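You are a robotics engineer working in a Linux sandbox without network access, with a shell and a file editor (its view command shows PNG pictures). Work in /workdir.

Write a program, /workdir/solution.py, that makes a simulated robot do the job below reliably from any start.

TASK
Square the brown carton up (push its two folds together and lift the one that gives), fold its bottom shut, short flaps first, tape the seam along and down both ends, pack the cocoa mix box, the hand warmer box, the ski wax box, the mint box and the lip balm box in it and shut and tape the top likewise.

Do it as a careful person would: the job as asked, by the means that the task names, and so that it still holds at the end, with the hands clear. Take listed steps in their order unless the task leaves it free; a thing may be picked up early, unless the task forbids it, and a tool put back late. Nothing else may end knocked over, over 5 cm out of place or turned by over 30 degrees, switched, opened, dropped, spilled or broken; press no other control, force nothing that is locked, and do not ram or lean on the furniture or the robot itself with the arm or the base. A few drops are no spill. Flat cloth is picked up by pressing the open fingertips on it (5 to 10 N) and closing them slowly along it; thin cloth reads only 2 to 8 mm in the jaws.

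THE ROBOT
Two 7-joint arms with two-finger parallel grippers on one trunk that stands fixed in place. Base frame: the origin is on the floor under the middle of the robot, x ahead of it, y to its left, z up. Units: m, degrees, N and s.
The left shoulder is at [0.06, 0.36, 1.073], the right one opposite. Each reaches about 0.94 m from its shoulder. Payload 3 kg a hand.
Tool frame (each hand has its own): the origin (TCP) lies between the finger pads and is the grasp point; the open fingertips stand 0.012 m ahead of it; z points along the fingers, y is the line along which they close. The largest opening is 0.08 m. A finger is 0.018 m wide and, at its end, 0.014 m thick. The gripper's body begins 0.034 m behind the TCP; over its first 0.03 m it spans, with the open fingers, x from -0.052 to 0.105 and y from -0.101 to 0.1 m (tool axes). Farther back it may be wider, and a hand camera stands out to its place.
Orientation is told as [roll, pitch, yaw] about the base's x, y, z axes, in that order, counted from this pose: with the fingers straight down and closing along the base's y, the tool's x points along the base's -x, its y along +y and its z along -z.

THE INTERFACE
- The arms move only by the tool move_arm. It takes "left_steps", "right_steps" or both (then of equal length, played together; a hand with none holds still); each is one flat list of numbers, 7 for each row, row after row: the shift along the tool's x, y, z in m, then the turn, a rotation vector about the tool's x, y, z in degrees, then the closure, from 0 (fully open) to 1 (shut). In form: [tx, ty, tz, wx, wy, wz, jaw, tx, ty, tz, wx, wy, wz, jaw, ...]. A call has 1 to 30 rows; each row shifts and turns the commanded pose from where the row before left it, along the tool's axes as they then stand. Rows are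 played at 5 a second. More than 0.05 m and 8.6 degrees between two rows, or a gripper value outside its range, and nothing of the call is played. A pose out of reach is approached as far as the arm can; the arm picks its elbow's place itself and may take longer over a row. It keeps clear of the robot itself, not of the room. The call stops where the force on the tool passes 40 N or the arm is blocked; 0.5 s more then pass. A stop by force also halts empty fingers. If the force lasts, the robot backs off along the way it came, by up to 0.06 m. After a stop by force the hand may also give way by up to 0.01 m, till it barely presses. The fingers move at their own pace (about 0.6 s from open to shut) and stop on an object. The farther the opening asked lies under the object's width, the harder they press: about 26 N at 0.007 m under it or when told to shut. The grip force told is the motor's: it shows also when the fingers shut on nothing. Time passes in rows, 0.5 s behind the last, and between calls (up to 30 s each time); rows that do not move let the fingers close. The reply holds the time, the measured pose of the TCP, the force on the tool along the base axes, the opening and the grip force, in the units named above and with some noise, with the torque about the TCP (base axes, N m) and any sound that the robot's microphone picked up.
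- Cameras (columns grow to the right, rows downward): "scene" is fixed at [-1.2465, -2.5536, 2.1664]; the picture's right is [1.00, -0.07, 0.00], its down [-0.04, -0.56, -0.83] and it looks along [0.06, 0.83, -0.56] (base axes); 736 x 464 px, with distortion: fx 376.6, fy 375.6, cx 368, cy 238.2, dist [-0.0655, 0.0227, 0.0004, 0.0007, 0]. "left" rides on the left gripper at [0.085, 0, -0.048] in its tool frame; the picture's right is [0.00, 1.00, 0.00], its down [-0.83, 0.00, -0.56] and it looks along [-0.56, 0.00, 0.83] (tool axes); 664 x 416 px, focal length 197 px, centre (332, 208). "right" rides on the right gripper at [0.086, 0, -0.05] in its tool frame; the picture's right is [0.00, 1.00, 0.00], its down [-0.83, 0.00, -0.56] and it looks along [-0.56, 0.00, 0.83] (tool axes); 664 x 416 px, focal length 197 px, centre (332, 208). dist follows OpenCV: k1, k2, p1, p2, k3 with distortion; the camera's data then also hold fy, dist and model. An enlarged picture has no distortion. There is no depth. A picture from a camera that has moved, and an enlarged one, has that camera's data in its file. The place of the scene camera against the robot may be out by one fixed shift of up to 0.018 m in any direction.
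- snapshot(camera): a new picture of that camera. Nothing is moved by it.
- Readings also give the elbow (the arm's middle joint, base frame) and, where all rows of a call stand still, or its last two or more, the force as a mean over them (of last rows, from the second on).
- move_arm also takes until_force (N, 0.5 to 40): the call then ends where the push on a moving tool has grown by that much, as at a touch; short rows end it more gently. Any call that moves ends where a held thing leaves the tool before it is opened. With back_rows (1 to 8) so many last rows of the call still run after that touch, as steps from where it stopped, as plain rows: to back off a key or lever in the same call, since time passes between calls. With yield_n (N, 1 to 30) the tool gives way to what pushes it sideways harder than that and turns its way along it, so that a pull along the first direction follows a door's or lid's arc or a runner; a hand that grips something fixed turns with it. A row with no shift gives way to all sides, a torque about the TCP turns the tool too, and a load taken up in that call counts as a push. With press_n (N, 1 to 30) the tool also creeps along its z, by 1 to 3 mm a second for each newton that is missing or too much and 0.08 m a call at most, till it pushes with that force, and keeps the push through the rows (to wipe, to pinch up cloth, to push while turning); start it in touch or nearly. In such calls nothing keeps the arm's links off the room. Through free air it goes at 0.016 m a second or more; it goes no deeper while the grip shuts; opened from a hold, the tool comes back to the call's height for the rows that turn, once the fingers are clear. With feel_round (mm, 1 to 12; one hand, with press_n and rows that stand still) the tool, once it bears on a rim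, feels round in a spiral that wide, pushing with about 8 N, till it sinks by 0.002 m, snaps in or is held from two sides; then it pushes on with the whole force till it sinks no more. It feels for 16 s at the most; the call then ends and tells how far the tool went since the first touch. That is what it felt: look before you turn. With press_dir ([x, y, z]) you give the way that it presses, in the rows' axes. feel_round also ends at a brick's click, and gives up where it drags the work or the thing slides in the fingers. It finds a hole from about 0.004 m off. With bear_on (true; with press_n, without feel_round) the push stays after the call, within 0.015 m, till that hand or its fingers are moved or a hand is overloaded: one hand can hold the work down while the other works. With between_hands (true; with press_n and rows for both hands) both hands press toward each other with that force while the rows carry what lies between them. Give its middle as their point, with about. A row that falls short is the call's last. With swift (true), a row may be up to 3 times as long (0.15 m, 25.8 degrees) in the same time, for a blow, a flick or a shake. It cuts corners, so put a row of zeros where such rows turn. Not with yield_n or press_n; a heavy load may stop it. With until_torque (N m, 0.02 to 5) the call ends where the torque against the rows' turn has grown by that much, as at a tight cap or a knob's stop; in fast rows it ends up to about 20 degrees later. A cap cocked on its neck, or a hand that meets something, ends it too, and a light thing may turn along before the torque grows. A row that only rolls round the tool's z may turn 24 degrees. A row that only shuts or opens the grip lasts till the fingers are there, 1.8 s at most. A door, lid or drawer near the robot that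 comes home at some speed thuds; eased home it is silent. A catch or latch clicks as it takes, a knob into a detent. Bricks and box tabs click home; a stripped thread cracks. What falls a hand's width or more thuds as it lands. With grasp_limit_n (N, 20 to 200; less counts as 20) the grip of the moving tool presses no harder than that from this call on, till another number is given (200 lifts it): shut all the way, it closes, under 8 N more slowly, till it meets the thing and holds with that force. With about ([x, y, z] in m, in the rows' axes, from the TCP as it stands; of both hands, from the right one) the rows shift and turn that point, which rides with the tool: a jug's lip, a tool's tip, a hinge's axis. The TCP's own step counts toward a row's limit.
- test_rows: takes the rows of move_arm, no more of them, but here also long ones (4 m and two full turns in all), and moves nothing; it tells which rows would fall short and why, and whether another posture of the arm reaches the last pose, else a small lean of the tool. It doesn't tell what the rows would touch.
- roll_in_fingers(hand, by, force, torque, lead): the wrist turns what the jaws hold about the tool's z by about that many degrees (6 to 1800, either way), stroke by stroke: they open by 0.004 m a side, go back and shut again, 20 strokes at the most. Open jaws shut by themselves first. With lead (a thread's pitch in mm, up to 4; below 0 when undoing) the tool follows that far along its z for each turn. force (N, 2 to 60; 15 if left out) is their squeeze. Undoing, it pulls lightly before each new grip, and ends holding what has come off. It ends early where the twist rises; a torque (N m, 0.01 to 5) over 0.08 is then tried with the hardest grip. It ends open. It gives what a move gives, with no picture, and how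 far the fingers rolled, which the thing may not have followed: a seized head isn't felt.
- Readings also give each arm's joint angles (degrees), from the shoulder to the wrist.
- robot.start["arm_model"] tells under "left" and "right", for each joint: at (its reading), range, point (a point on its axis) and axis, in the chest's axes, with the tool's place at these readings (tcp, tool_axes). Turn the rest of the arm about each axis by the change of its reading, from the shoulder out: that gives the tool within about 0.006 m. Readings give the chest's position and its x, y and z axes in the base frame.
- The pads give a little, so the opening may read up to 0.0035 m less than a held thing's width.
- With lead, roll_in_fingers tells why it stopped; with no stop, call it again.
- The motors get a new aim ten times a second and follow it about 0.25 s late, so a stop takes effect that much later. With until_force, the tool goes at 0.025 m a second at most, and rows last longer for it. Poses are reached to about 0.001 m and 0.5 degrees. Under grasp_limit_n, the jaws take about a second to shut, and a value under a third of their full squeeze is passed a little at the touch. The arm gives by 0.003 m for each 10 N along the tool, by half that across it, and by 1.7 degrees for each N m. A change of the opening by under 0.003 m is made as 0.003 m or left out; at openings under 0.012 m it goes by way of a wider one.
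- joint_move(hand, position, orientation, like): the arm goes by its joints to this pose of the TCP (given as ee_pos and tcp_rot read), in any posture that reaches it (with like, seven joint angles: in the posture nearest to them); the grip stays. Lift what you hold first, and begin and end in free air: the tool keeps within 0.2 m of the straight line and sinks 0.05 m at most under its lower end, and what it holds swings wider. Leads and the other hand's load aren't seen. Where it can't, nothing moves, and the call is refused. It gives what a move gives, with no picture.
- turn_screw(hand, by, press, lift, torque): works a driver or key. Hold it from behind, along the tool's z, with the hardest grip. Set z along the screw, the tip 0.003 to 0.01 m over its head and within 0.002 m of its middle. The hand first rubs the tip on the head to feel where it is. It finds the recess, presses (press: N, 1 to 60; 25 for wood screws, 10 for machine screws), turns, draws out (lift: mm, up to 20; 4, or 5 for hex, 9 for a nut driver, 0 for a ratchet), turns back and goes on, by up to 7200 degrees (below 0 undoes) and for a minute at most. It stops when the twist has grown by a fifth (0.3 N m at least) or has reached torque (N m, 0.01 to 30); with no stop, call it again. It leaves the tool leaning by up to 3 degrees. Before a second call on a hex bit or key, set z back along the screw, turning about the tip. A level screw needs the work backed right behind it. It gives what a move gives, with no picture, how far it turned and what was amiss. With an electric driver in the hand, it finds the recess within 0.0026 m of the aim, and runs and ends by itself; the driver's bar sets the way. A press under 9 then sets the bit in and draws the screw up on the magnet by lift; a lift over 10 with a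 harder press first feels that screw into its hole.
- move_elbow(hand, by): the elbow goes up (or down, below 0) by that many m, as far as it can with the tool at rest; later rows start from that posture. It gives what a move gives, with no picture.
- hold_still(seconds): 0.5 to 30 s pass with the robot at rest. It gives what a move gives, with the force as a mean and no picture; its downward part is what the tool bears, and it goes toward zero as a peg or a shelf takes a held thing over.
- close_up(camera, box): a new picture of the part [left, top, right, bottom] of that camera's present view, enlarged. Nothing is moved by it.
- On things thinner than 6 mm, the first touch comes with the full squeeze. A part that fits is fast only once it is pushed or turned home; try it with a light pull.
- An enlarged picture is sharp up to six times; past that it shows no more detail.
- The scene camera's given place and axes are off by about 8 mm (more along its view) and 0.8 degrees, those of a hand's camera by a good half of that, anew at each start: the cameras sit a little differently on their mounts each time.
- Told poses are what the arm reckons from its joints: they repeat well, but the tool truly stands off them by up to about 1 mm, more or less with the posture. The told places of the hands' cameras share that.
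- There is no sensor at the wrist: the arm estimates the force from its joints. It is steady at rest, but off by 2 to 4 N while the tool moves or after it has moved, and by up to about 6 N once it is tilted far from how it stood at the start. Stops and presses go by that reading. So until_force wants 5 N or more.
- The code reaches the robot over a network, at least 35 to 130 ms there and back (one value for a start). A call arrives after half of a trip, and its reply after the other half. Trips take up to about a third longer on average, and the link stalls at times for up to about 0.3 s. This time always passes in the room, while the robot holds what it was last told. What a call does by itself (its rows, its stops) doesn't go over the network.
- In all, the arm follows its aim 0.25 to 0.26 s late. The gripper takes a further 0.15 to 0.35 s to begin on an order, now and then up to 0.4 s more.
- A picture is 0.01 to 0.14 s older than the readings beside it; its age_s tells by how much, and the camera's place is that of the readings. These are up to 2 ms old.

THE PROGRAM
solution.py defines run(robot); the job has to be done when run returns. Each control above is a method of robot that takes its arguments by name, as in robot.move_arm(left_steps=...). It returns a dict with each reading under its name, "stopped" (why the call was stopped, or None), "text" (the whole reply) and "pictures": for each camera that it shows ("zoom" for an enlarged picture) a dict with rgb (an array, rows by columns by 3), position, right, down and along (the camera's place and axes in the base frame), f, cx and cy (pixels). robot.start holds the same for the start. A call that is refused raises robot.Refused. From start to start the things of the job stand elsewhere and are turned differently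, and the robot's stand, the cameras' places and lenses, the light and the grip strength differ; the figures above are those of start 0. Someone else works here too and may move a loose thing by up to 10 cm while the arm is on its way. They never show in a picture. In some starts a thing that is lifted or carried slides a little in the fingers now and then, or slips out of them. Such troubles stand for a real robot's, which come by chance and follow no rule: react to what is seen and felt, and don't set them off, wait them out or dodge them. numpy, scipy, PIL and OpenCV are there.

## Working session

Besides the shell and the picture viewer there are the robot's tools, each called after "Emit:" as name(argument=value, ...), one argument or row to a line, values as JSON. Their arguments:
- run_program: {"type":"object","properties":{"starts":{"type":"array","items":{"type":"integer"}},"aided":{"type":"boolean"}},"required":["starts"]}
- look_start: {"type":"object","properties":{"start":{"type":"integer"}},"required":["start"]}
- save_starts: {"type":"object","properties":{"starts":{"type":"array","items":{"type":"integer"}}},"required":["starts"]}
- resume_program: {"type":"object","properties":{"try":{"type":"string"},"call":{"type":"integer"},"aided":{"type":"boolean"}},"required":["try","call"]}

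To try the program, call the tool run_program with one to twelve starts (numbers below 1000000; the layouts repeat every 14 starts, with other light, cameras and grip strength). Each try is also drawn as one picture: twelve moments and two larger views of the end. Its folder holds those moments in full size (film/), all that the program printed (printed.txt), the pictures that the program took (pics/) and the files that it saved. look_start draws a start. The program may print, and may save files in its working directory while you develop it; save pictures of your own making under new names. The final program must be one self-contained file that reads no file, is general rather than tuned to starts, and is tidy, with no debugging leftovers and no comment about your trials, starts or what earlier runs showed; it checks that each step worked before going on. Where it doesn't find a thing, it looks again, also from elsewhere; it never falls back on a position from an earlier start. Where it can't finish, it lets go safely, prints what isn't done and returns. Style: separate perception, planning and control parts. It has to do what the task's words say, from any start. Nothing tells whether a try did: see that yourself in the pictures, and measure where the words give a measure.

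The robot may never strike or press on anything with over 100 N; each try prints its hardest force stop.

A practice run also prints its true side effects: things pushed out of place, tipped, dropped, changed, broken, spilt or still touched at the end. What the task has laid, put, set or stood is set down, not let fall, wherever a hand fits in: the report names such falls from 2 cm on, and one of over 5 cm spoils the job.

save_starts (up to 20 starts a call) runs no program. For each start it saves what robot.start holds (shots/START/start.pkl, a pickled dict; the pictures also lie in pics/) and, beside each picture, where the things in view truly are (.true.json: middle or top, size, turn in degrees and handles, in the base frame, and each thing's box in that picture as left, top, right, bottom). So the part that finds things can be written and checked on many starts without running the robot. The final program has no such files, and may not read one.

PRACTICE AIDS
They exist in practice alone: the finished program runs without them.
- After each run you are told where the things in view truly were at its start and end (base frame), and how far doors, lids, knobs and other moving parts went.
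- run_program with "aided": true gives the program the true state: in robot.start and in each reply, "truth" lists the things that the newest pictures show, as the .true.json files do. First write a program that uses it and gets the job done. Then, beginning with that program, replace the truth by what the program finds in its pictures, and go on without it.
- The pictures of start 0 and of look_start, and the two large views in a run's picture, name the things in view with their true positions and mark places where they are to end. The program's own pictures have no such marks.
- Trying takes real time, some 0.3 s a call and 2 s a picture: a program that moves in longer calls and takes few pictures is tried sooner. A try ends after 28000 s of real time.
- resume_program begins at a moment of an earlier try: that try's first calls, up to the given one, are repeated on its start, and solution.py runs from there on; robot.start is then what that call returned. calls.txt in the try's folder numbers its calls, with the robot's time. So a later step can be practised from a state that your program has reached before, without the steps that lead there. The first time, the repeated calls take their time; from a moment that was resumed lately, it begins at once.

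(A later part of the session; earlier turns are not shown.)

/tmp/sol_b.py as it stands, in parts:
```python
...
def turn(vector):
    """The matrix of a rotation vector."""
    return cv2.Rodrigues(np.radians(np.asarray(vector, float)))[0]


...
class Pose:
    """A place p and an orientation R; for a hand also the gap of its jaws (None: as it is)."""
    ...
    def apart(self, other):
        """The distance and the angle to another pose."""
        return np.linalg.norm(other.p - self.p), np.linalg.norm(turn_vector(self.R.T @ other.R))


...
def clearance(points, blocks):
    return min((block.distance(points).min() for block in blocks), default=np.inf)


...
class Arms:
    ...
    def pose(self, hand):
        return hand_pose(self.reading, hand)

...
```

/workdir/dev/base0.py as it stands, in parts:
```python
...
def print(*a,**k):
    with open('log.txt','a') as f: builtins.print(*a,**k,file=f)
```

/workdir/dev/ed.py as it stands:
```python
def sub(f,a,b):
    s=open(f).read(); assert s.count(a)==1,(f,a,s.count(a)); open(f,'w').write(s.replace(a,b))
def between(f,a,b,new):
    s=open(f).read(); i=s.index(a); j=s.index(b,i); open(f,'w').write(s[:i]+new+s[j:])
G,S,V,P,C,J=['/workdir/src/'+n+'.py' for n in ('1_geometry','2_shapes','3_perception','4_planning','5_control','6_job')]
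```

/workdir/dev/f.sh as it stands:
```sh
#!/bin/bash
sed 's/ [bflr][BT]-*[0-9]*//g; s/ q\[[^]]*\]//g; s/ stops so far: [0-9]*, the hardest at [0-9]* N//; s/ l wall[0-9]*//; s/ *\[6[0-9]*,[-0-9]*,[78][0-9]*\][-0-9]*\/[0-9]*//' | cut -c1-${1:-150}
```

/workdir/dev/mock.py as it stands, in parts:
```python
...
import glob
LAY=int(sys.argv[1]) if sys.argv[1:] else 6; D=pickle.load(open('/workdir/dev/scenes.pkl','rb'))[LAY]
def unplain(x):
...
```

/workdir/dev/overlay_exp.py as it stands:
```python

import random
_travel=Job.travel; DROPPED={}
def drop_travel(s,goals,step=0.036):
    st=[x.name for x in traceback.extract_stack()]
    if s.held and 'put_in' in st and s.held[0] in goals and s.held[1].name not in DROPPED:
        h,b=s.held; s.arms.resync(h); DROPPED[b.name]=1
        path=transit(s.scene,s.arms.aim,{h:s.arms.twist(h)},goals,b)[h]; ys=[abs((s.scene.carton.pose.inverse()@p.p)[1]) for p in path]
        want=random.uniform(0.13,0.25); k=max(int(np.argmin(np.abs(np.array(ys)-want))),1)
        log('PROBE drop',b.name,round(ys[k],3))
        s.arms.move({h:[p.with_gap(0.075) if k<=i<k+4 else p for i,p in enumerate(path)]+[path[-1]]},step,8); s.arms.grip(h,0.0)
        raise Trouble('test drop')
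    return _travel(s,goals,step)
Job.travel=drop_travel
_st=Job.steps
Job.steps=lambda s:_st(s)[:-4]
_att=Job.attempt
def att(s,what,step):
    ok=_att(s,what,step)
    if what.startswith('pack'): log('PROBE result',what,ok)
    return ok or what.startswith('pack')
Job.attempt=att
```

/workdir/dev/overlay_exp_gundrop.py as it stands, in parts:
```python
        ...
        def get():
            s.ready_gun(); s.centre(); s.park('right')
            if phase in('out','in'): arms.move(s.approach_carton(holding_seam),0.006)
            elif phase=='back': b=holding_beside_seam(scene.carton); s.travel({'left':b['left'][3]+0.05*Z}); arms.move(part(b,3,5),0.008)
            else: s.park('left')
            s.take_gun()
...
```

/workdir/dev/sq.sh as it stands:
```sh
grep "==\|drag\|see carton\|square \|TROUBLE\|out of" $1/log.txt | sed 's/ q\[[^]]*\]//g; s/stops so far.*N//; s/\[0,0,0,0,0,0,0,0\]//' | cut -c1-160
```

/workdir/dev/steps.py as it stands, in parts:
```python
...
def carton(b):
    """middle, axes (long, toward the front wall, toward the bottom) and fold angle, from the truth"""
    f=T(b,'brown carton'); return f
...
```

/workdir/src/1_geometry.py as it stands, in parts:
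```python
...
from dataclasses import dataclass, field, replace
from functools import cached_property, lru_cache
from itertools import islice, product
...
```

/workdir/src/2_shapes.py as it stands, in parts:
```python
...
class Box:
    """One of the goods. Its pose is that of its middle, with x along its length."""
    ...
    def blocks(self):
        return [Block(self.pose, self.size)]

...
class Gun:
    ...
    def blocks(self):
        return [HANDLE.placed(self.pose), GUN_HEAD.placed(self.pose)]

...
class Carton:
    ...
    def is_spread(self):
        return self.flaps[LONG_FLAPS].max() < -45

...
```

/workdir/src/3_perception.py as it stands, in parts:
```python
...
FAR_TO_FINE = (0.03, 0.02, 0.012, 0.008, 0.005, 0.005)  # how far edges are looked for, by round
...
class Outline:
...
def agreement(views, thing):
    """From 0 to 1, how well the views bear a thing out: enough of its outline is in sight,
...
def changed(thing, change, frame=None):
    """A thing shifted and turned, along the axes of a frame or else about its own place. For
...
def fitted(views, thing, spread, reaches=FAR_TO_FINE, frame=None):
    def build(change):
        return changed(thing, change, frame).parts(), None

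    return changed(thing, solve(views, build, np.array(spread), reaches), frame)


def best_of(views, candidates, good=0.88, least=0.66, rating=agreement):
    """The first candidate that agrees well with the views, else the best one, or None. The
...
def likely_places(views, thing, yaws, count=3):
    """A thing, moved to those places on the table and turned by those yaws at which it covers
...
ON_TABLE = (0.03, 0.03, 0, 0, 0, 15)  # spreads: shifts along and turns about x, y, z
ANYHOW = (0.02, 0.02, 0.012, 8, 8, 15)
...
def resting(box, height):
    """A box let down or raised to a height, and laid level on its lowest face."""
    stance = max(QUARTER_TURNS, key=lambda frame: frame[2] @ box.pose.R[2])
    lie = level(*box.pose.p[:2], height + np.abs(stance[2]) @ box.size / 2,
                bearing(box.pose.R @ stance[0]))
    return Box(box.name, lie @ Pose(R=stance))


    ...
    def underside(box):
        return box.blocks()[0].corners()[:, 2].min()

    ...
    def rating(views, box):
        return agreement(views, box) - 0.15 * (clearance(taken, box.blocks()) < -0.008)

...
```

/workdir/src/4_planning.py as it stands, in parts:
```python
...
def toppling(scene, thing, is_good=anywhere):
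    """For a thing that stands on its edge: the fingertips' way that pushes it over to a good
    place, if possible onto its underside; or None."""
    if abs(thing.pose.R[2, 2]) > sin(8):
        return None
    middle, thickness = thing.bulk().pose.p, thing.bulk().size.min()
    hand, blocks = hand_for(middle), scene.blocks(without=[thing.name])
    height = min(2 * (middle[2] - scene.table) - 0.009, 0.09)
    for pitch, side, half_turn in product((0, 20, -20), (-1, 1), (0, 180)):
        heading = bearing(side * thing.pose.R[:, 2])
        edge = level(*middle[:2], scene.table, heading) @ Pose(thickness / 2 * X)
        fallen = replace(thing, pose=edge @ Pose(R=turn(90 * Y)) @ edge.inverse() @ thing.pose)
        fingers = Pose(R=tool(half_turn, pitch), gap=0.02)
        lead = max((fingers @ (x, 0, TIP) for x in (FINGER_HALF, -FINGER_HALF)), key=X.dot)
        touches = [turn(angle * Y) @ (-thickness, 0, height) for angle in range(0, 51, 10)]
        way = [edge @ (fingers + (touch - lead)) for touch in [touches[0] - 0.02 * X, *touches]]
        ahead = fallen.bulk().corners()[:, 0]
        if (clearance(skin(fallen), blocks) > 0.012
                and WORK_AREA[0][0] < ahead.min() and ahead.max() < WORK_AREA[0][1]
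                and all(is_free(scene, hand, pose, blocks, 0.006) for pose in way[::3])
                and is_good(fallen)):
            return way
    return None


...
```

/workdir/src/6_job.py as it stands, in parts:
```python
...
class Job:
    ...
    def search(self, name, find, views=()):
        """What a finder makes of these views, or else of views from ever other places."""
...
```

View /workdir/v/a.png

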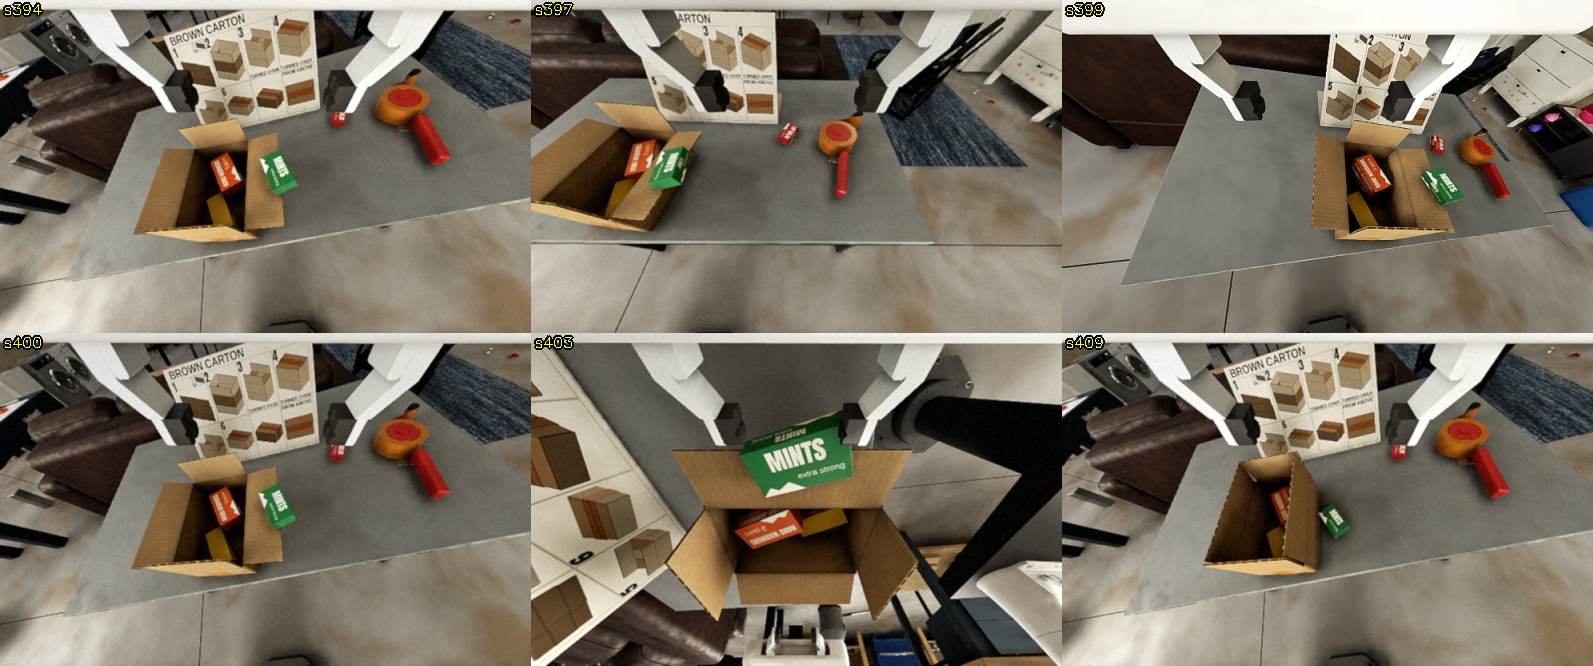

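```bash
cd /workdir; grep -n "^def \|^class " src/3_perception.py; sed -n '/^def resting/,/^def find_gun/p' src/3_perception.py; sed -n '/^def agreement/,/^def [a-z_]*(/p' src/3_perception.py
```

```text
15:def ramp(value, middle, width):
19:def hsv_of(rgb):
23:class View:
88:class Eyes:
101:def edge_samples(sizes):
114:def in_room(blocks, numbers, samples):
121:class Outline:
192:def solve(views, build, spread, reaches):
218:def agreement(views, thing):
229:def close_agreement(views, thing):
237:def changed(thing, change, frame=None):
248:def fitted(views, thing, spread, reaches=FAR_TO_FINE, frame=None):
255:def best_of(views, candidates, good=0.88, least=0.66, rating=agreement):
268:def likely_places(views, thing, yaws, count=3):
296:def find_flat_carton(views, table):
305:def calibrated(views, scene, table=None):
327:def find_leaflet(views, table):
345:def find_gun(views, scene):
373:def resting(box, height):
381:def find_box(views, name, scene):
420:def find_held(views, guess, hand):
431:def settled(views, carton):
438:def with_flaps(views, carton, numbers):
452:def find_carton(views, scene, bends=()):
474:def is_there(views, scene):
481:def is_same_place(thing, other, distance=0.008):
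485:def is_taped(view, carton):
def resting(box, height):
    """A box let down or raised to a height, and laid level on its lowest face."""
    stance = max(QUARTER_TURNS, key=lambda frame: frame[2] @ box.pose.R[2])
    lie = level(*box.pose.p[:2], height + np.abs(stance[2]) @ box.size / 2,
                bearing(box.pose.R @ stance[0]))
    return Box(box.name, lie @ Pose(R=stance))


def find_box(views, name, scene):
    """Where it was; else anywhere on the table, on any face; else on something or aslant."""
    others = scene.blocks(without=[name, Gun.name])
    gun = [Block(block.pose, block.size + 0.015) for block in scene.gun.blocks()]  # red, too
    views = [view.behind(others + gun) for view in views]
    taken = np.vstack([block.surface() for block in others + [b for _, b in scene.gun.parts()]])

    def underside(box):
        return box.blocks()[0].corners()[:, 2].min()

    def is_borne(box):
        rise = underside(box) - scene.table
        return (all(low < place < high for place, (low, high) in zip(box.pose.p, SEARCH_AREA))
                and -0.008 < rise and (rise < 0.008 or clearance(skin(box, 0.008), others) < 0.01))

    def rating(views, box):
        return agreement(views, box) - 0.15 * (clearance(taken, box.blocks()) < -0.008)

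    old, nearby = scene.loose.get(name), []
    for reaches in (FAR_TO_FINE, FAR_TO_FINE[3:]) if old else ():
        height = underside(old) if underside(old) > scene.table + 0.005 else scene.table
        nearby.append(fitted(views, resting(old, height), ON_TABLE, reaches))

    def candidates():
        if old:
            yield from (*nearby, fitted(views, old, ANYHOW))
        for stance in (np.eye(3), turn(90 * X), turn(90 * Y)):
            lying = resting(Box(name, Pose(R=stance)), scene.table)
            for place, yaw in product(likely_places(views, lying, range(0, 180, 30)), (0, 45, -45)):
                yield fitted(views, changed(place, np.r_[0, 0, 0, yaw * Z]), ON_TABLE)
        for rise in (0.01, 0.04, 0.08):
            raised = resting(Box(name, Pose()), scene.table + rise)
            for place in likely_places(views, raised, range(0, 180, 15), 2):
                yield fitted(views, place, np.multiply(ANYHOW, 2), (0.03, *FAR_TO_FINE))

    return (best_of(views, nearby, least=0.8)
            or best_of(views, filter(is_borne, candidates()), rating=rating))


def find_held(views, guess, hand):
    """A held thing can slide and turn between the flats of the jaws, and a box be askew."""
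    is_box = isinstance(guess, Box)
    spread = (0.01, 0.003, 0.004, 4, 6, 6) if is_box else (0.01, 0.001, 0.006, 1, 10, 1)
    turns = [0 * Y, *[15 * Z, -15 * Z] * is_box, 12 * Y, -12 * Y, 25 * Y, -25 * Y]
    guesses = (changed(guess, np.r_[0, 0, 0, turned], hand) for turned in turns)
    fits = (fitted(views, turned, spread, FAR_TO_FINE[first:], hand)
            for turned in guesses for first in (3, 1))
    return best_of(views, fits, 0.52, 0.25, close_agreement)


def settled(views, carton):
    stands = carton.stance == "standing"
    carton = fitted(views, carton, (*ON_TABLE, 2 if stands else 15, 0, 0, 0, 0),
                    (0.045, 0.035, 0.03, 0.025, 0.02, 0.016))
    return fitted(views, carton, (*ON_TABLE, 6, *[8 * stands] * 4), (*FAR_TO_FINE[2:], 0.005))


def with_flaps(views, carton, numbers):
    """A standing carton with these flaps at the angles that the views bear out best."""
    def support(bent, number):
        outlines = [Outline(view, bent.parts(), 0.006, only=4 + number) for view in views]
        return sum(np.where(o.confirmed * (o.inside > 0.5), 1, -1.5).sum() for o in outlines)

    if carton.stance != "standing":
        return carton
    for number in numbers:
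        carton = max((carton, *(carton.bent([number], angle) for angle in range(-96, 100, 3))),
                     key=lambda bent: support(bent, number))
    return fitted(views, carton, (*ON_TABLE, 6, 8, 8, 8, 8), FAR_TO_FINE[3:])


def find_carton(views, scene, bends=()):
    """Near where it should be, else anywhere. The flaps that were bent may stand anyhow."""
    views = [view.behind(scene.blocks(without=[Carton.name])) for view in views[-4:]]
    expected = with_flaps(views, settled(views, scene.carton), bends)
    score = agreement(views, expected) * is_same_place(expected, scene.carton, 0.015)
    if score > 0.72:
        return expected

    def candidates():
        yield from (expected, *(settled(views, shape) for shape in scene.instead))
        places = [guess for shape in (scene.carton, *scene.instead)
                  for guess in likely_places(views, shape, range(-30, 31, 6), 1)]
        fits = [expected]
        for shift, yaw, guess in islice(product((0 * X, X, -X, Y, -Y), (0, 10, -10), places), 22):
            fits.append(settled(views, changed(guess, np.r_[0.025 * shift, yaw * Z])))
            yield fits[-1]
        for fit in sorted(fits, key=lambda fit: -agreement(views, fit))[:3]:
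            yield with_flaps(views, fit, LONG_FLAPS + SHORT_FLAPS)

    return best_of(views, candidates(), 0.82, 0.68) or (expected if score > 0.56 else None)


def is_there(views, scene):
    """Whether views from near by show the carton where it is believed to be."""
    views = [view.behind(scene.blocks(without=[Carton.name])) for view in views]
    seen = fitted(views, scene.carton, ON_TABLE)
    return agreement(views, seen) > 0.35 and is_same_place(seen, scene.carton)


def is_same_place(thing, other, distance=0.008):
    return np.less(thing.pose.apart(other.pose), (distance, 4)).all()


def is_taped(view, carton):
    """Whether most of the seam, as it would lie when shut, is redder than the card beside it."""
    grid = [[(along, across, LONG_HINGE) for across in (-0.055, -0.005, 0.005, 0.055)]
            for along in np.linspace(-0.1, 0.1, 21)]
    tones, in_sight = view.tones_at(carton.middle @ grid)
    tones = tones[in_sight.all(axis=1)]
    redness = tones[..., 0] / (tones.mean(axis=-1) + 0.01)
    is_redder = redness[:, 1:3].min(axis=1) > redness[:, ::3].mean(axis=1) + 0.005
    return is_redder.sum() > len(grid) / 2


def agreement(views, thing):
    """From 0 to 1, how well the views bear a thing out: enough of its outline is in sight,
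    it lies on edges, and most of it has its colour."""
    outlines = [Outline(view, thing.parts(), 0.006) for view in views]
    count = sum(len(outline.numbers) for outline in outlines)
    confirmed = sum(outline.confirmed.sum() for outline in outlines)
    coloured = sum((outline.inside > -0.1).sum() for outline in outlines)
    in_sight = max(len(outline.numbers) / outline.whole for outline in outlines)
    return confirmed / (count + 2) * min(coloured / (0.72 * count + 1), 1) * min(in_sight / 0.4, 1)


def close_agreement(views, thing):
```

```bash
cd /workdir; sed -n '/^def best_of/,/^def find_flat/p' src/3_perception.py; cat dev/q.py; cat dev/r.py
```

```text
def best_of(views, candidates, good=0.88, least=0.66, rating=agreement):
    """The first candidate that agrees well with the views, else the best one, or None. The
    likelier ones come first, so a later one has to be clearly better."""
    best, to_beat = None, least
    for thing in candidates:
        score = rating(views, thing)
        if score > to_beat:
            best, to_beat = thing, score + 0.04
        if to_beat > good + 0.04:
            break
    return best


def likely_places(views, thing, yaws, count=3):
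    """A thing, moved to those places on the table and turned by those yaws at which it covers
    most of its colours. The places lie apart from each other."""
    grid = np.meshgrid(*(np.arange(*span, 0.012) for span in SEARCH_AREA), 0)
    places = np.stack(grid, axis=-1).reshape(-1, 3)
    base = np.mean([block.pose.p for block in thing.blocks()], axis=0) * (1, 1, 0)
    scores = np.zeros((len(yaws), len(places)))
    for colour in {colour for colour, _ in thing.parts() if colour}:
        inner = np.vstack([block.pose @ (CUBE * block.size * share) for share in (0.4, 0.9)
                           for own, block in thing.parts() if own == colour])
        inner = inner[np.random.default_rng(0).permutation(len(inner))[:32]] - base
        for (row, yaw), view in product(enumerate(yaws), views):
            likeness = view.shows(colour, places[:, None] + inner @ turn(yaw * Z).T)
            scores[row] += np.maximum(likeness, 0.3 * likeness).mean(axis=1)
    for _ in range(count):
        row, column = np.unravel_index(scores.argmax(), scores.shape)
        if scores[row, column] > 0.1:
            yield changed(thing, np.r_[places[column] - base, yaws[row] * Z], Pose(base))
        scores[:, np.linalg.norm(places - places[column], axis=1) < 0.04] = 0


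# ---- Finding things: each finder gives None if the views do not show the thing ----

ON_TABLE = (0.03, 0.03, 0, 0, 0, 15)  # spreads: shifts along and turns about x, y, z
ANYHOW = (0.02, 0.02, 0.012, 8, 8, 15)
ON_MOUNT = (0.004, 0.004, 0.008, 0.5, 0.5, 0.5)


def find_flat_carton(views, table):
# replay of recorded finder calls (new format): q.py RUN:CALL ...  draws found and true
from pt import *
import os
def folder(r):
    a,b=r.split('_'); return f'/workdir/runs/{int(a):03d}_start{b}/'
_D={}
def data(r):
    if r not in _D: _D[r]=pickle.load(open(folder(r)+'dev.pkl','rb'))
    return _D[r]
def nview(r,call,mounts):
    s=next(s for s in data(r)['shots'] if s['call']==call); rgb=cv2.imread(folder(r)+f's{call:03d}.png')[:,:,::-1].copy()
    v=View(s['hand'],{**s['pic'],'rgb':rgb},s['reading'],mounts[s['hand']]); v.rgb=rgb; v.call=call; v.shot=s; return v
def ncases(r):
    for k,calls,a,o,t,mo in data(r)['cases']: yield k,calls,unplain(m,a),unplain(m,o),unplain(m,t),unplain(m,mo)
FIND=dict(flat='find_flat_carton',carton='find_carton',there='is_there',box='find_box',gun='find_gun',held='find_held',calib='calibrated')
def get(spec):
    r,c=spec.split(':')[:2]; want=spec.split(':')[2:]
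    k,calls,a,o,t,mo=next(x for x in ncases(r) if int(c) in x[1][-2:] and (not want or want[0] in (x[0],str(x[2][0])[:3])))
    return k,[nview(r,c,mo) for c in calls],a,o,t
def lines(im,v,thing,col,sc):
    for _,b in thing.parts():
        P=b.corners(); L=v.camera.inverse()@P
        for i in range(8):
            for j in range(i+1,8):
                if bin(i^j).count('1')==1 and min(L[i,2],L[j,2])>0.01:
                    p,q=[(L[k,:2]*v.focus/L[k,2]+v.centre+0.5)*sc-0.5 for k in (i,j)]
                    cv2.line(im,*[tuple(np.round((np.array(im.shape[1::-1])-1-x)*8).astype(int).tolist()) for x in (p,q)],col,1,cv2.LINE_AA,3)
    return im
if __name__=='__main__':
    ims=[]; sc=float(os.environ.get('SC',1.3))
    for spec in sys.argv[1:]:
        k,V,a,o,t=get(spec); t0=time.time(); f=globals()[FIND[k]](V,*a)
        if k=='there': print('there',f); f=fitted(V,a[0].carton,ON_TABLE); o=None
        print(spec,k,'now',f and (f.pose.p*1000).round(),'vs run',o and err(f,o),'vs true',t and err(f,t),'ag',f and round(agreement(V,f),2),f'{time.time()-t0:.1f}s')
        for v in V[-2:]:
            im=draw(v,[f],sc=sc,blind=False)
            if k=='held': lines(im,v,a[0],(255,255,0),sc)
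            ims.append(im)
    sheet(ims,2 if len(ims)>1 else 1)
# batch replay (new format): r.py kind[,kind] run ... ; prints those that are off
from q import *
def fix(c): return c and replace(c,flaps=np.r_[c.flaps[:4],90.0*(c.flaps[4:]>45)]) if c.stance=='standing' else c
if __name__=='__main__':
    kinds=sys.argv[1].split(','); T=0; n=bad=0; ags=[]
    for r in sys.argv[2:]:
        r,_,rng=r.partition(':'); lo,hi=map(int,rng.split('-')) if rng else (0,9999); held=None
        for k,calls,a,o,t,mo in ncases(r):
            if k=='held' and o is not None: v=nview(r,calls[-1],mo); hh='right' if isinstance(o,Gun) else v.hand; held=hh,replace(o,pose=hand_pose(v.shot['reading'],hh).inverse()@o.pose)
            if k not in kinds or not lo<=calls[-1]<=hi: continue
            V=[nview(r,c,mo) for c in calls]
            if k!='held' and held and 0.015<V[-1].shot['reading'][held[0]+'_grip_width']<0.056 and V[-1].shot['reading'][held[0]+'_grasp_force']>10:
                V=[v.behind([b.placed(hand_pose(v.shot['reading'],held[0])) for b in held[1].blocks()]) for v in V]
            if k in('carton','there'): a[0].carton=fix(a[0].carton); a[0].instead=[fix(c) for c in a[0].instead]
            t0=time.process_time(); f=globals()[FIND[k]](V,*a); dt=time.process_time()-t0; T+=dt; n+=1
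            if k=='there':
                if not f: print(r,calls,'not there'); bad+=1
                continue
            S=next((x for x in a if isinstance(x,Scene)),None)
            ag=f and agreement([v.behind(S.blocks(without=[f.name])) for v in V] if S else V,f); ags.append(ag or 0)
            off=f is None or (t is not None and (f.pose.apart(t.pose)[0]>0.004 or (k=='carton' and np.abs(f.flaps-t.flaps)[:4].max()>10)))
            if off or dt>4 or os.environ.get('ALL'): bad+=off; print(r,calls[-2:],len(calls),k,t and err(f,t),f and f'ag{ag:.2f}',f'{dt:.1f}s',f and k=='carton' and np.round(f.flaps[:4]),flush=True)
    print(n,'cases',bad,'off',f'{T:.0f}s','ag',np.sort(ags).round(2)[:12])
```

```bash
cd /workdir; cat > /tmp/e.py <<'EOF'
import sys; sys.path.insert(0,'/workdir/dev')
from ed import *
between(V,"    def candidates():\n        if old:\n            yield from (*nearby","    return (best_of(views, nearby, least=0.8)",'''    def aslant(*rises):
        for rise in rises:
            raised = resting(Box(name, Pose()), scene.table + rise)
            for place in likely_places(views, raised, range(0, 180, 15), 2):
                yield fitted(views, place, np.multiply(ANYHOW, 2), (0.03, *FAR_TO_FINE))

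    def candidates():
        if old:
            yield from (*nearby, fitted(views, old, ANYHOW))
        if scene.carton.is_spread():  # a box that juts out over a flap would pass for one under it
            yield from (box for box in aslant(0.115) if underside(box) > scene.table + 0.08)
        for stance in (np.eye(3), turn(90 * X), turn(90 * Y)):
            lying = resting(Box(name, Pose(R=stance)), scene.table)
            for place, yaw in product(likely_places(views, lying, range(0, 180, 30)), (0, 45, -45)):
                yield fitted(views, changed(place, np.r_[0, 0, 0, yaw * Z]), ON_TABLE)
        yield from aslant(0.01, 0.04, 0.08)

''')
EOF
python3 /tmp/e.py; grep -h "see box" runs/091_start3000/log.txt | grep -B2 -A2 "913,488" | cut -c1-130; grep -h "NOTFOUND\|OFF\[6" runs/091_start300[34]/log.txt | cut -c1-130; cd dev; SC=1.1 python3 q.py 91_3000:397:min 91_3000:400:min
```

```text
   see box [286, 287]: mint box[665,-374,752] yaw179.9 tilt0 ag0.98  
   see box [286, 287]: lip balm box[859,-375,751] yaw152.6 tilt0 ag0.97  
   see box [289]: hand warmer box[913,488,790] yaw0.0 tilt90 ag0.86 MOVED 0.366 9 OFF[194,310,0]-79 fl0  
   see box [291]: None  NOTFOUND hand warmer box
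   see box [293, 294]: hand warmer box[718,178,790] yaw0.0 tilt90 ag0.98 MOVED 0.367 11 OFF[-1,0,0]-79 fl0  
   see box [268, 269]: cocoa mix box[719,122,757] yaw41.2 tilt0 ag0.98 MOVED 0.186 36 OFF[6,-3,-9]2 fl0  
   see box [344, 345]: hand warmer box[663,258,764] yaw52.1 tilt14 ag0.96 MOVED 0.031 151 OFF[6,-1,-10]2 fl0  
   see box [355]: None  NOTFOUND ski wax box
91_3000:397:min box now [ 646. -155.  867.] vs run None vs true -0.0,1.7,-2.4 yaw1.4 ag 0.98 0.3s
91_3000:400:min box now [ 646. -157.  868.] vs run -48.0,5.8,115.4 yaw0.2 vs true 0.3,0.3,-1.5 yaw0.6 ag 0.99 0.2s
```

```bash
cd /workdir/dev; SC=1.1 python3 q.py 91_3000:289:han 91_3003:269:coc 91_3004:355:ski
```

```text
91_3000:289:han box now [913. 488. 790.] vs run 0.0,0.0,0.0 yaw0.0 vs true 194.1,309.9,0.1 yaw-79.0 ag 0.86 0.8s
91_3003:269:coc box now [719. 122. 757.] vs run 0.0,0.0,0.0 yaw0.0 vs true 6.0,-3.4,-8.7 yaw2.2 ag 0.31 0.4s
91_3004:355:ski box now None vs run None vs true NONE ag None 0.4s
```

View /workdir/v/a.png

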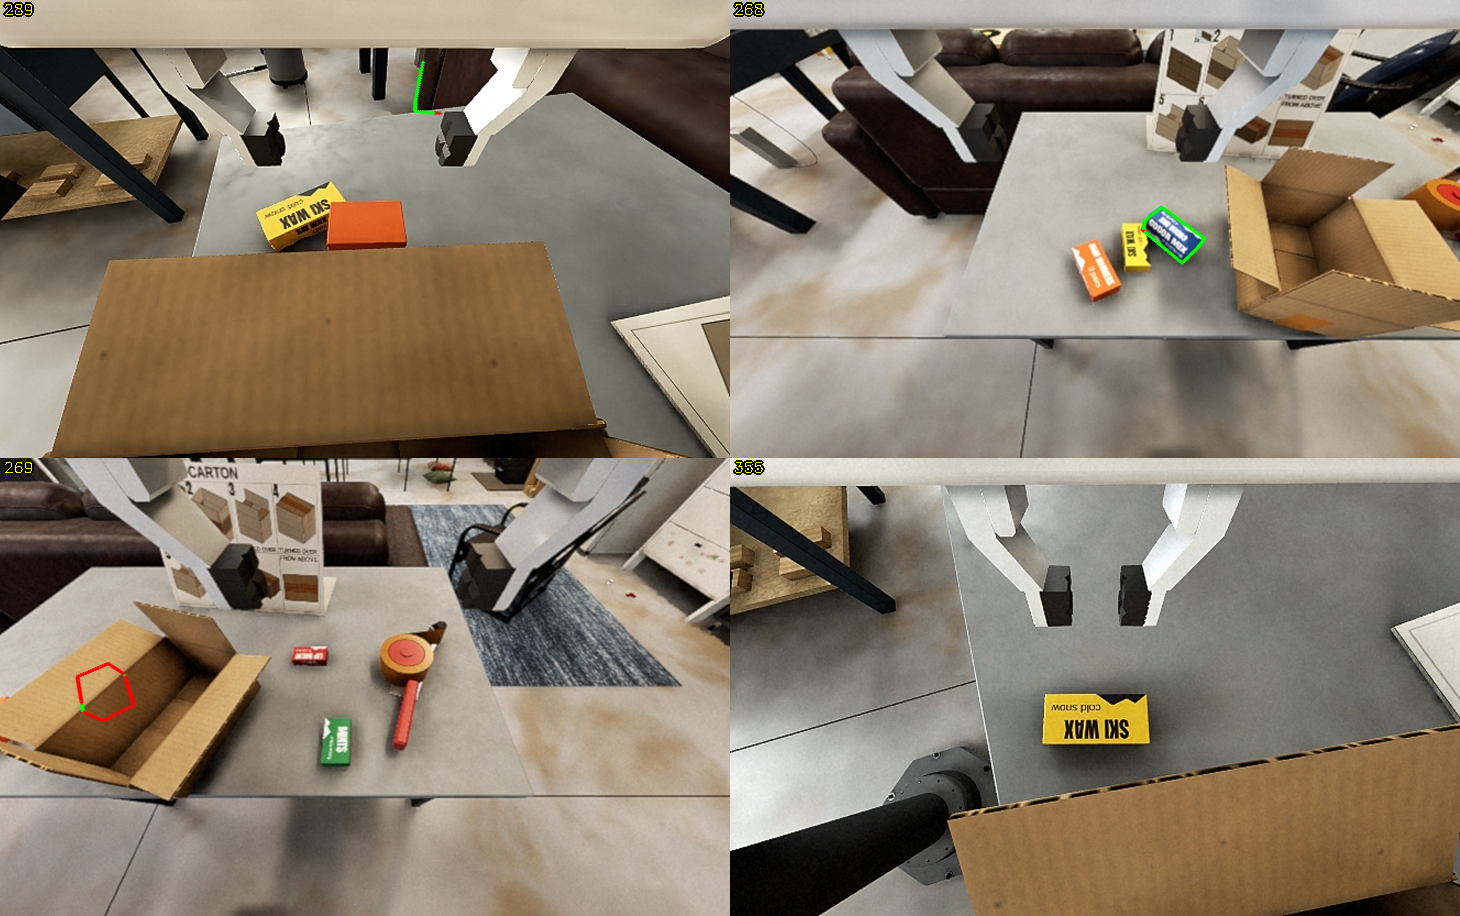

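```bash
cd /workdir; d=runs/091_start3004; grep -E "^  (34[6-9]|35[0-9]) |see .*\[(34[6-9]|35[0-9])" $d/log.txt | sed 's/ q\[[^]]*\]//g' | cut -c1-170;  for s in 3 4 6; do echo "# $s"; sed -n '/== spread the long top/,$p' runs/091_start300$s/log.txt | sed 's/ q\[[^]]*\]//g' | python3 -c "
import sys,re
last=None
for l in sys.stdin:
    m=re.search(r' \[(\d+),(-?\d+),(\d+)\](-?\d+)/',l)
    if m:
        v=list(map(int,m.groups()))
        if last and max(abs(a-b) for a,b in zip(v,last))>5: print(l.rstrip()[:150])
        last=v
"; done
```

```text
  346 t759.9 drop_travel>travel l[560,280,1081]F[-1,0,0]w79.6 r[560,-400,1081]F[0,1,0]w80.0 bT-74 fT-72 [677,9,792]-14/90
   see gun [347, 348]: tape gun[892,-540,769] yaw3.0 tilt0 ag0.93  
   see box [347, 348]: ski wax box[656,135,763] yaw163.5 tilt90 ag0.98 MOVED 0.064 122  
   see box [347, 348]: mint box[691,-380,752] yaw3.4 tilt0 ag0.97  
   see box [347, 348]: lip balm box[590,-373,751] yaw-89.9 tilt0 ag0.97  
  349 t765.2 drop_travel>travel l[669,179,854]F[-1,0,0]w20.0 bT-74 fT-72 [677,9,792]-14/90
   see box [350]: ski wax box[657,135,763] yaw162.8 tilt90 ag0.97  
  351 t766.3 approach_box>approach l[670,179,854]F[0,-1,0]w20.0 bT-74 fT-72 [677,9,792]-14/90
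  352 t768.3 shift>push_over l[670,179,784]F[-1,0,1]w20.0 fT-72 [677,9,792]-14/90
  353 t771.8 shift>push_over l[653,123,793]F[-1,1,2]w20.0 fT-67 [670,-24,792]-8/90
  354 t773.4 shift>push_over l[653,124,892]F[-1,-1,-1]w20.0 bT-74 fT-67 [670,-24,792]-8/90
   see box [355]: None  NOTFOUND ski wax box
  356 t777.4 drop_travel>travel l[610,113,1091]F[0,0,1]w80.0 r[565,-225,1090]F[1,0,0]w80.0 bT-74 fT-67 [670,-24,792]-8/90
   see box [357, 358]: ski wax box[643,91,754] yaw162.0 tilt0 ag0.96 MOVED 0.047 90  
  359 t809.9 drop_travel>travel r[559,-400,1080]F[0,1,-1]w80.0 bT-74 fT-67 [670,-24,792]-8/90
# 3
  259 t577.2 approach>drop_travel l[708,-82,958]F[1,-1,0]w0.0 bT-77 fT-71 [676,-1,792]-16/90 heard: thud
# 4
  353 t771.8 shift>push_over l[653,123,793]F[-1,1,2]w20.0 fT-67 [670,-24,792]-8/90
# 6
  248 t559.9 approach>drop_travel l[714,-43,989]F[-1,0,0]w21.1 bT-72 fT-74 [677,5,792]-16/90 stops so far: 1, the hardest at 40 N
```

```bash
cd /workdir; cp dev/overlay_exp.py dev/overlay_exp_boxdrop.py; cat > /tmp/e.py <<'EOF'
import sys; sys.path.insert(0,'/workdir/dev')
from ed import *
sub(P,"blocks, 0.006) for pose in way[::3])","blocks, 0.01) for pose in way[::2] + way[-1:])")
sub(V,'''    def rating(views, box):
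        return agreement(views, box) - 0.15 * (clearance(taken, box.blocks()) < -0.008)

    old, nearby = scene.loose.get(name), []
''','''    def rating(views, box):
        overlaps = clearance(taken, box.blocks()) < -0.008
        is_far = all(thing and box.pose.apart(thing.pose)[0] > 0.3 for thing in (old, scene.carton))
        return agreement(views, box) - 0.15 * overlaps - 0.22 * is_far

    old, nearby = scene.loose.get(name), []
''')
sub(P,"for pose in way[::2] + way[-1:])","for pose in way[::2])")
EOF
python3 /tmp/e.py; cat dev/overlay_exp_gundrop.py; grep -h -B1 "held thing left" runs/0[4-9]*/log.txt | grep "held thing left" | grep -v TROUBLE | dev/f.sh 75 | awk '{print $3,$4}' | sed 's/F\[.*//' | grep -v "pack\|box\|put_in" | sort | head -60 | column -c 200; cd dev; timeout 500 python3 r.py box 91_3000 91_3003 91_3004 87_1055 | cut -c1-120
```

```text
def exp_drop(s):
    arms,scene=s.arms,s.scene
    rng=np.random.default_rng(int(scene.gun.pose.p[0]*1e6)+SEED)
    for trial,phase in enumerate(PHASES(rng)):
        def get():
            s.ready_gun(); s.centre(); s.park('right')
            if phase in('out','in'): arms.move(s.approach_carton(holding_seam),0.006)
            elif phase=='back': b=holding_beside_seam(scene.carton); s.travel({'left':b['left'][3]+0.05*Z}); arms.move(part(b,3,5),0.008)
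            else: s.park('left')
            s.take_gun()
        if not s.attempt('take',get): break
        arms.resync('right'); home=arms.aim['right']
        way=lambda goal: transit(scene,arms.aim,{'right':arms.twist('right')},{'right':goal},s.held[1])['right']
        try:
            if phase!='out': s.travel({'right':s.gun_hand(GUN_READY)})
            if phase=='back': s.guide(from_near_wall()[:1:-1],0.025)
            P,step={'out':lambda:(way(s.gun_hand(GUN_READY)),0.036),'return':lambda:(way(home),0.036),'in':lambda:([s.gun_hand(k) for k in to_far_wall()[:2]],0.024),'back':lambda:([s.gun_hand(k) for k in from_near_wall()[3:]],0.025)}[phase]()
            P=[a['right'] for a in arms._rows({'right':P},step,8)[1]]; k=int(rng.uniform(0,1)*len(P))
            log('PROBE drop',phase,k,len(P)); k=max(k-2,0)
            arms.move({'right':P[:k]+[p.with_gap(0.07) for p in P[k:k+4]]},0.04,8.3)
        except Trouble as t: log('PROBE stop',t)
        arms.wait(1); s.eyes.look(*SIDE); log('PROBE lies',TT('red tape gun'))
        with suppress(Trouble): s.recover()
        def back():
            try: s.return_gun()
            except Trouble as t: log('TROUBLE',t); raise
        ok=s.attempt('return',back); log('PROBE result',ok,TT('red tape gun'))
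        if not ok: break
    raise SystemExit
_st=Job.steps
def _exp_steps(s):
    L=_st(s); i=[w for w,_ in L].index('tip the carton on its end'); return L[:i]+[('exp',lambda:exp_drop(s))]
Job.steps=_exp_steps
TRIES=3; SEED=0
PHASES=lambda rng: [*rng.permutation(['out','return']),*rng.permutation(['back','in'])]
91_3000 [289] 1 box -6.6,33.7,-15.2 yaw-88.2 ag0.89 0.7s False
91_3000 [291] 1 box NONE None 0.6s None
91_3000 [376] 1 box -4.6,-1.5,0.1 yaw0.0 ag0.95 0.0s False
91_3003 [268, 269] 2 box 6.0,-3.4,-8.7 yaw2.2 ag0.98 0.4s False
91_3003 [344, 345] 2 box 5.6,-1.0,-9.9 yaw2.1 ag0.96 1.5s False
91_3004 [355] 1 box NONE None 0.4s None
87_1055 [11, 12] 8 box 1.1,1.7,4.6 yaw-0.4 ag0.99 0.4s False
87_1055 [11, 12] 8 box 0.6,0.5,4.6 yaw-4.2 ag0.98 0.3s False
87_1055 [11, 12] 8 box 0.7,1.8,4.6 yaw-0.2 ag1.00 0.3s False
87_1055 [11, 12] 8 box -0.3,1.4,4.6 yaw-0.6 ag0.98 0.3s False
87_1055 [11, 12] 8 box 0.4,1.1,4.6 yaw-0.4 ag0.99 0.4s False
222 cases 11 off 24s ag [0.   0.   0.89 0.89 0.9  0.92 0.93 0.94 0.94 0.95 0.95 0.95]bash: column: command not found
```

```bash
cd /workdir; sed -n 1,19p src/1_geometry.py; cat > /tmp/e.py <<'EOF'
import sys; sys.path.insert(0,'/workdir/dev')
from ed import *
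sub(V,"def agreement(views, thing):","def agreement(views, thing, enough=0.4):")
sub(V,"    return confirmed / (count + 2) * min(coloured / (0.72 * count + 1), 1) * min(in_sight / 0.4, 1)","    return (confirmed / (count + 2) * min(coloured / (0.72 * count + 1), 1)\n            * min(in_sight / enough, 1))")
sub(V,"best_of(views, nearby, least=0.8)","best_of(views, nearby, least=0.8, rating=partial(agreement, enough=0.25))")
sub(G,"import cached_property, lru_cache","import cached_property, lru_cache, partial")
EOF
python3 /tmp/e.py; grep -h "held thing left" runs/0[4-9]*/log.txt | grep -v TROUBLE | dev/f.sh 75 | awk '{print $3,$4}' | sed 's/F\[.*//' | grep " r\[" | grep -v "pack\|box\|put_in" | sort | head -40 | tr '\n' ';'; cd dev; timeout 500 python3 r.py box 91_3000 91_3001 91_3002 91_3005 91_3006 91_3007 | grep -v "\[11, 12\]" | cut -c1-120
```

```text
"""Erects a flat carton, tapes its bottom, packs five boxes in it and tapes its top.

Parts: geometry, the shapes of the things, perception, planning, control, and the job that
ties them together. Units are metres, degrees, newtons and seconds.
"""

from contextlib import suppress
from copy import copy
from dataclasses import dataclass, field, replace
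from functools import cached_property, lru_cache
from itertools import islice, product
from operator import itemgetter

import cv2
import numpy as np
from scipy.spatial.transform import Rotation


# ======================================================================================
approach>travel r[664,-534,932];attempt>exp_carry r[718,-489,807];exp_carry>travel r[730,-515,814];lay_strip>travel r[730,-328,1180];ready_gun>swing_gun_over r[604,-505,908];return_gun>travel r[723,-362,999];return_gun>travel r[725,-443,930];return_gun>travel r[725,-481,868];return_gun>travel r[757,-539,840];take_gun>take_hold r[672,-526,806];take_gun>take_hold r[766,-492,807];tape>travel r[726,-428,950];tape_far_wall>guide r[782,-242,1087];tape_far_wall>guide r[852,-103,1086];91_3000 [291] 1 box NONE None 0.7s None
91_3000 [376] 1 box -4.6,-1.5,0.1 yaw0.0 ag0.95 0.0s False
91_3001 [415] 1 box -3.5,-2.1,0.0 yaw-0.2 ag0.98 0.0s False
91_3005 [39] 1 box NONE None 0.7s None
91_3005 [41, 42] 2 box 6.4,9.0,-17.1 yaw-8.7 ag0.86 0.1s False
91_3007 [371] 1 box -4.0,-1.5,-0.2 yaw0.9 ag0.96 0.0s False
315 cases 6 off 32s ag [0.   0.   0.75 0.86 0.88 0.89 0.89 0.9  0.91 0.91 0.92 0.93]
```

```bash
cd /workdir; grep -E "^  (3[0-9]|4[0-9]) |see .*\[(3[0-9]|4[0-9])[],]" runs/091_start3005/log.txt | dev/f.sh 150; cd dev; SC=1.1 python3 q.py 91_3005:39 91_3005:42
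```

```text
  30 t64.6 shift>take_box l[882,223,772]F[-1,1,2]w79.8  [717,17,742]-93/0
  31 t66.6 take_hold>grip l[882,223,773]F[-1,1,2]w55.0  [717,17,742]-93/0
  32 t67.7 is_holding>wait   [717,17,742]-93/0
  33 t69.2 take_box>take_hold l[882,223,822]F[0,0,-1]w51.7  [717,17,742]-93/0
  34 t72.6 drop_travel>travel l[779,325,813]F[-1,2,0]w51.2  [717,17,742]-93/0
   see held [35]: cocoa mix box[816,325,799] yaw-179.4 tilt3 ag0.84 moved[0,0,0][3,-1,1] OFF[-1,1,19]1 fl0  
  36 t75.4 shift>lay_box_down l[780,327,790]F[-8,5,28]w55.4 
  37 t77.8 let_go>grip l[780,327,794]F[1,0,0]w77.3 
  38 t79.6 lay_box_down>let_go l[778,325,853]F[0,1,1]w77.3 
   see box [39]: None  NOTFOUND cocoa mix box
  40 t83.6 drop_travel>travel l[667,121,1091]F[-1,1,-1]w80.0 r[621,-216,1090]F[-1,0,-1]w80.0  [717,17,742]-93/0
   see box [41, 42]: cocoa mix box[840,334,758] yaw165.3 tilt0 ag0.86 MOVED 0.027 15 OFF[6,9,-17]-9 fl0  
  43 t86.4 drop_travel>travel r[560,-401,1080]F[-2,2,1]w80.0 
  44 t89.2 drop_travel>travel l[784,204,833]F[0,0,-1]w68.0 
   see box [45]: ski wax box[803,262,754] yaw123.1 tilt0 ag0.95 MOVED 0.062 3  
  46 t90.9 drop_travel>travel l[802,262,834]F[-1,1,0]w68.0  [717,17,742]-93/0
   see box [47]: ski wax box[803,262,754] yaw123.0 tilt0 ag0.89  
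  48 t92.0 approach_box>approach l[802,262,835]F[-1,1,0]w68.0  [717,17,742]-93/0
  49 t95.3 shift>take_box l[802,263,765]F[-1,2,0]w68.0  [717,17,742]-93/0
   see carton [143, 144]: standing[660,-63,740] yaw-14.6 skew-0.4 [41,40,88,86,0,0,0,0] ag0.86  
91_3005:39 box now None vs run None vs true NONE ag None 0.8s
91_3005:42 box now [840. 334. 758.] vs run 0.0,0.0,0.0 yaw0.0 vs true 6.4,9.0,-17.1 yaw-8.7 ag 0.86 0.1s
```

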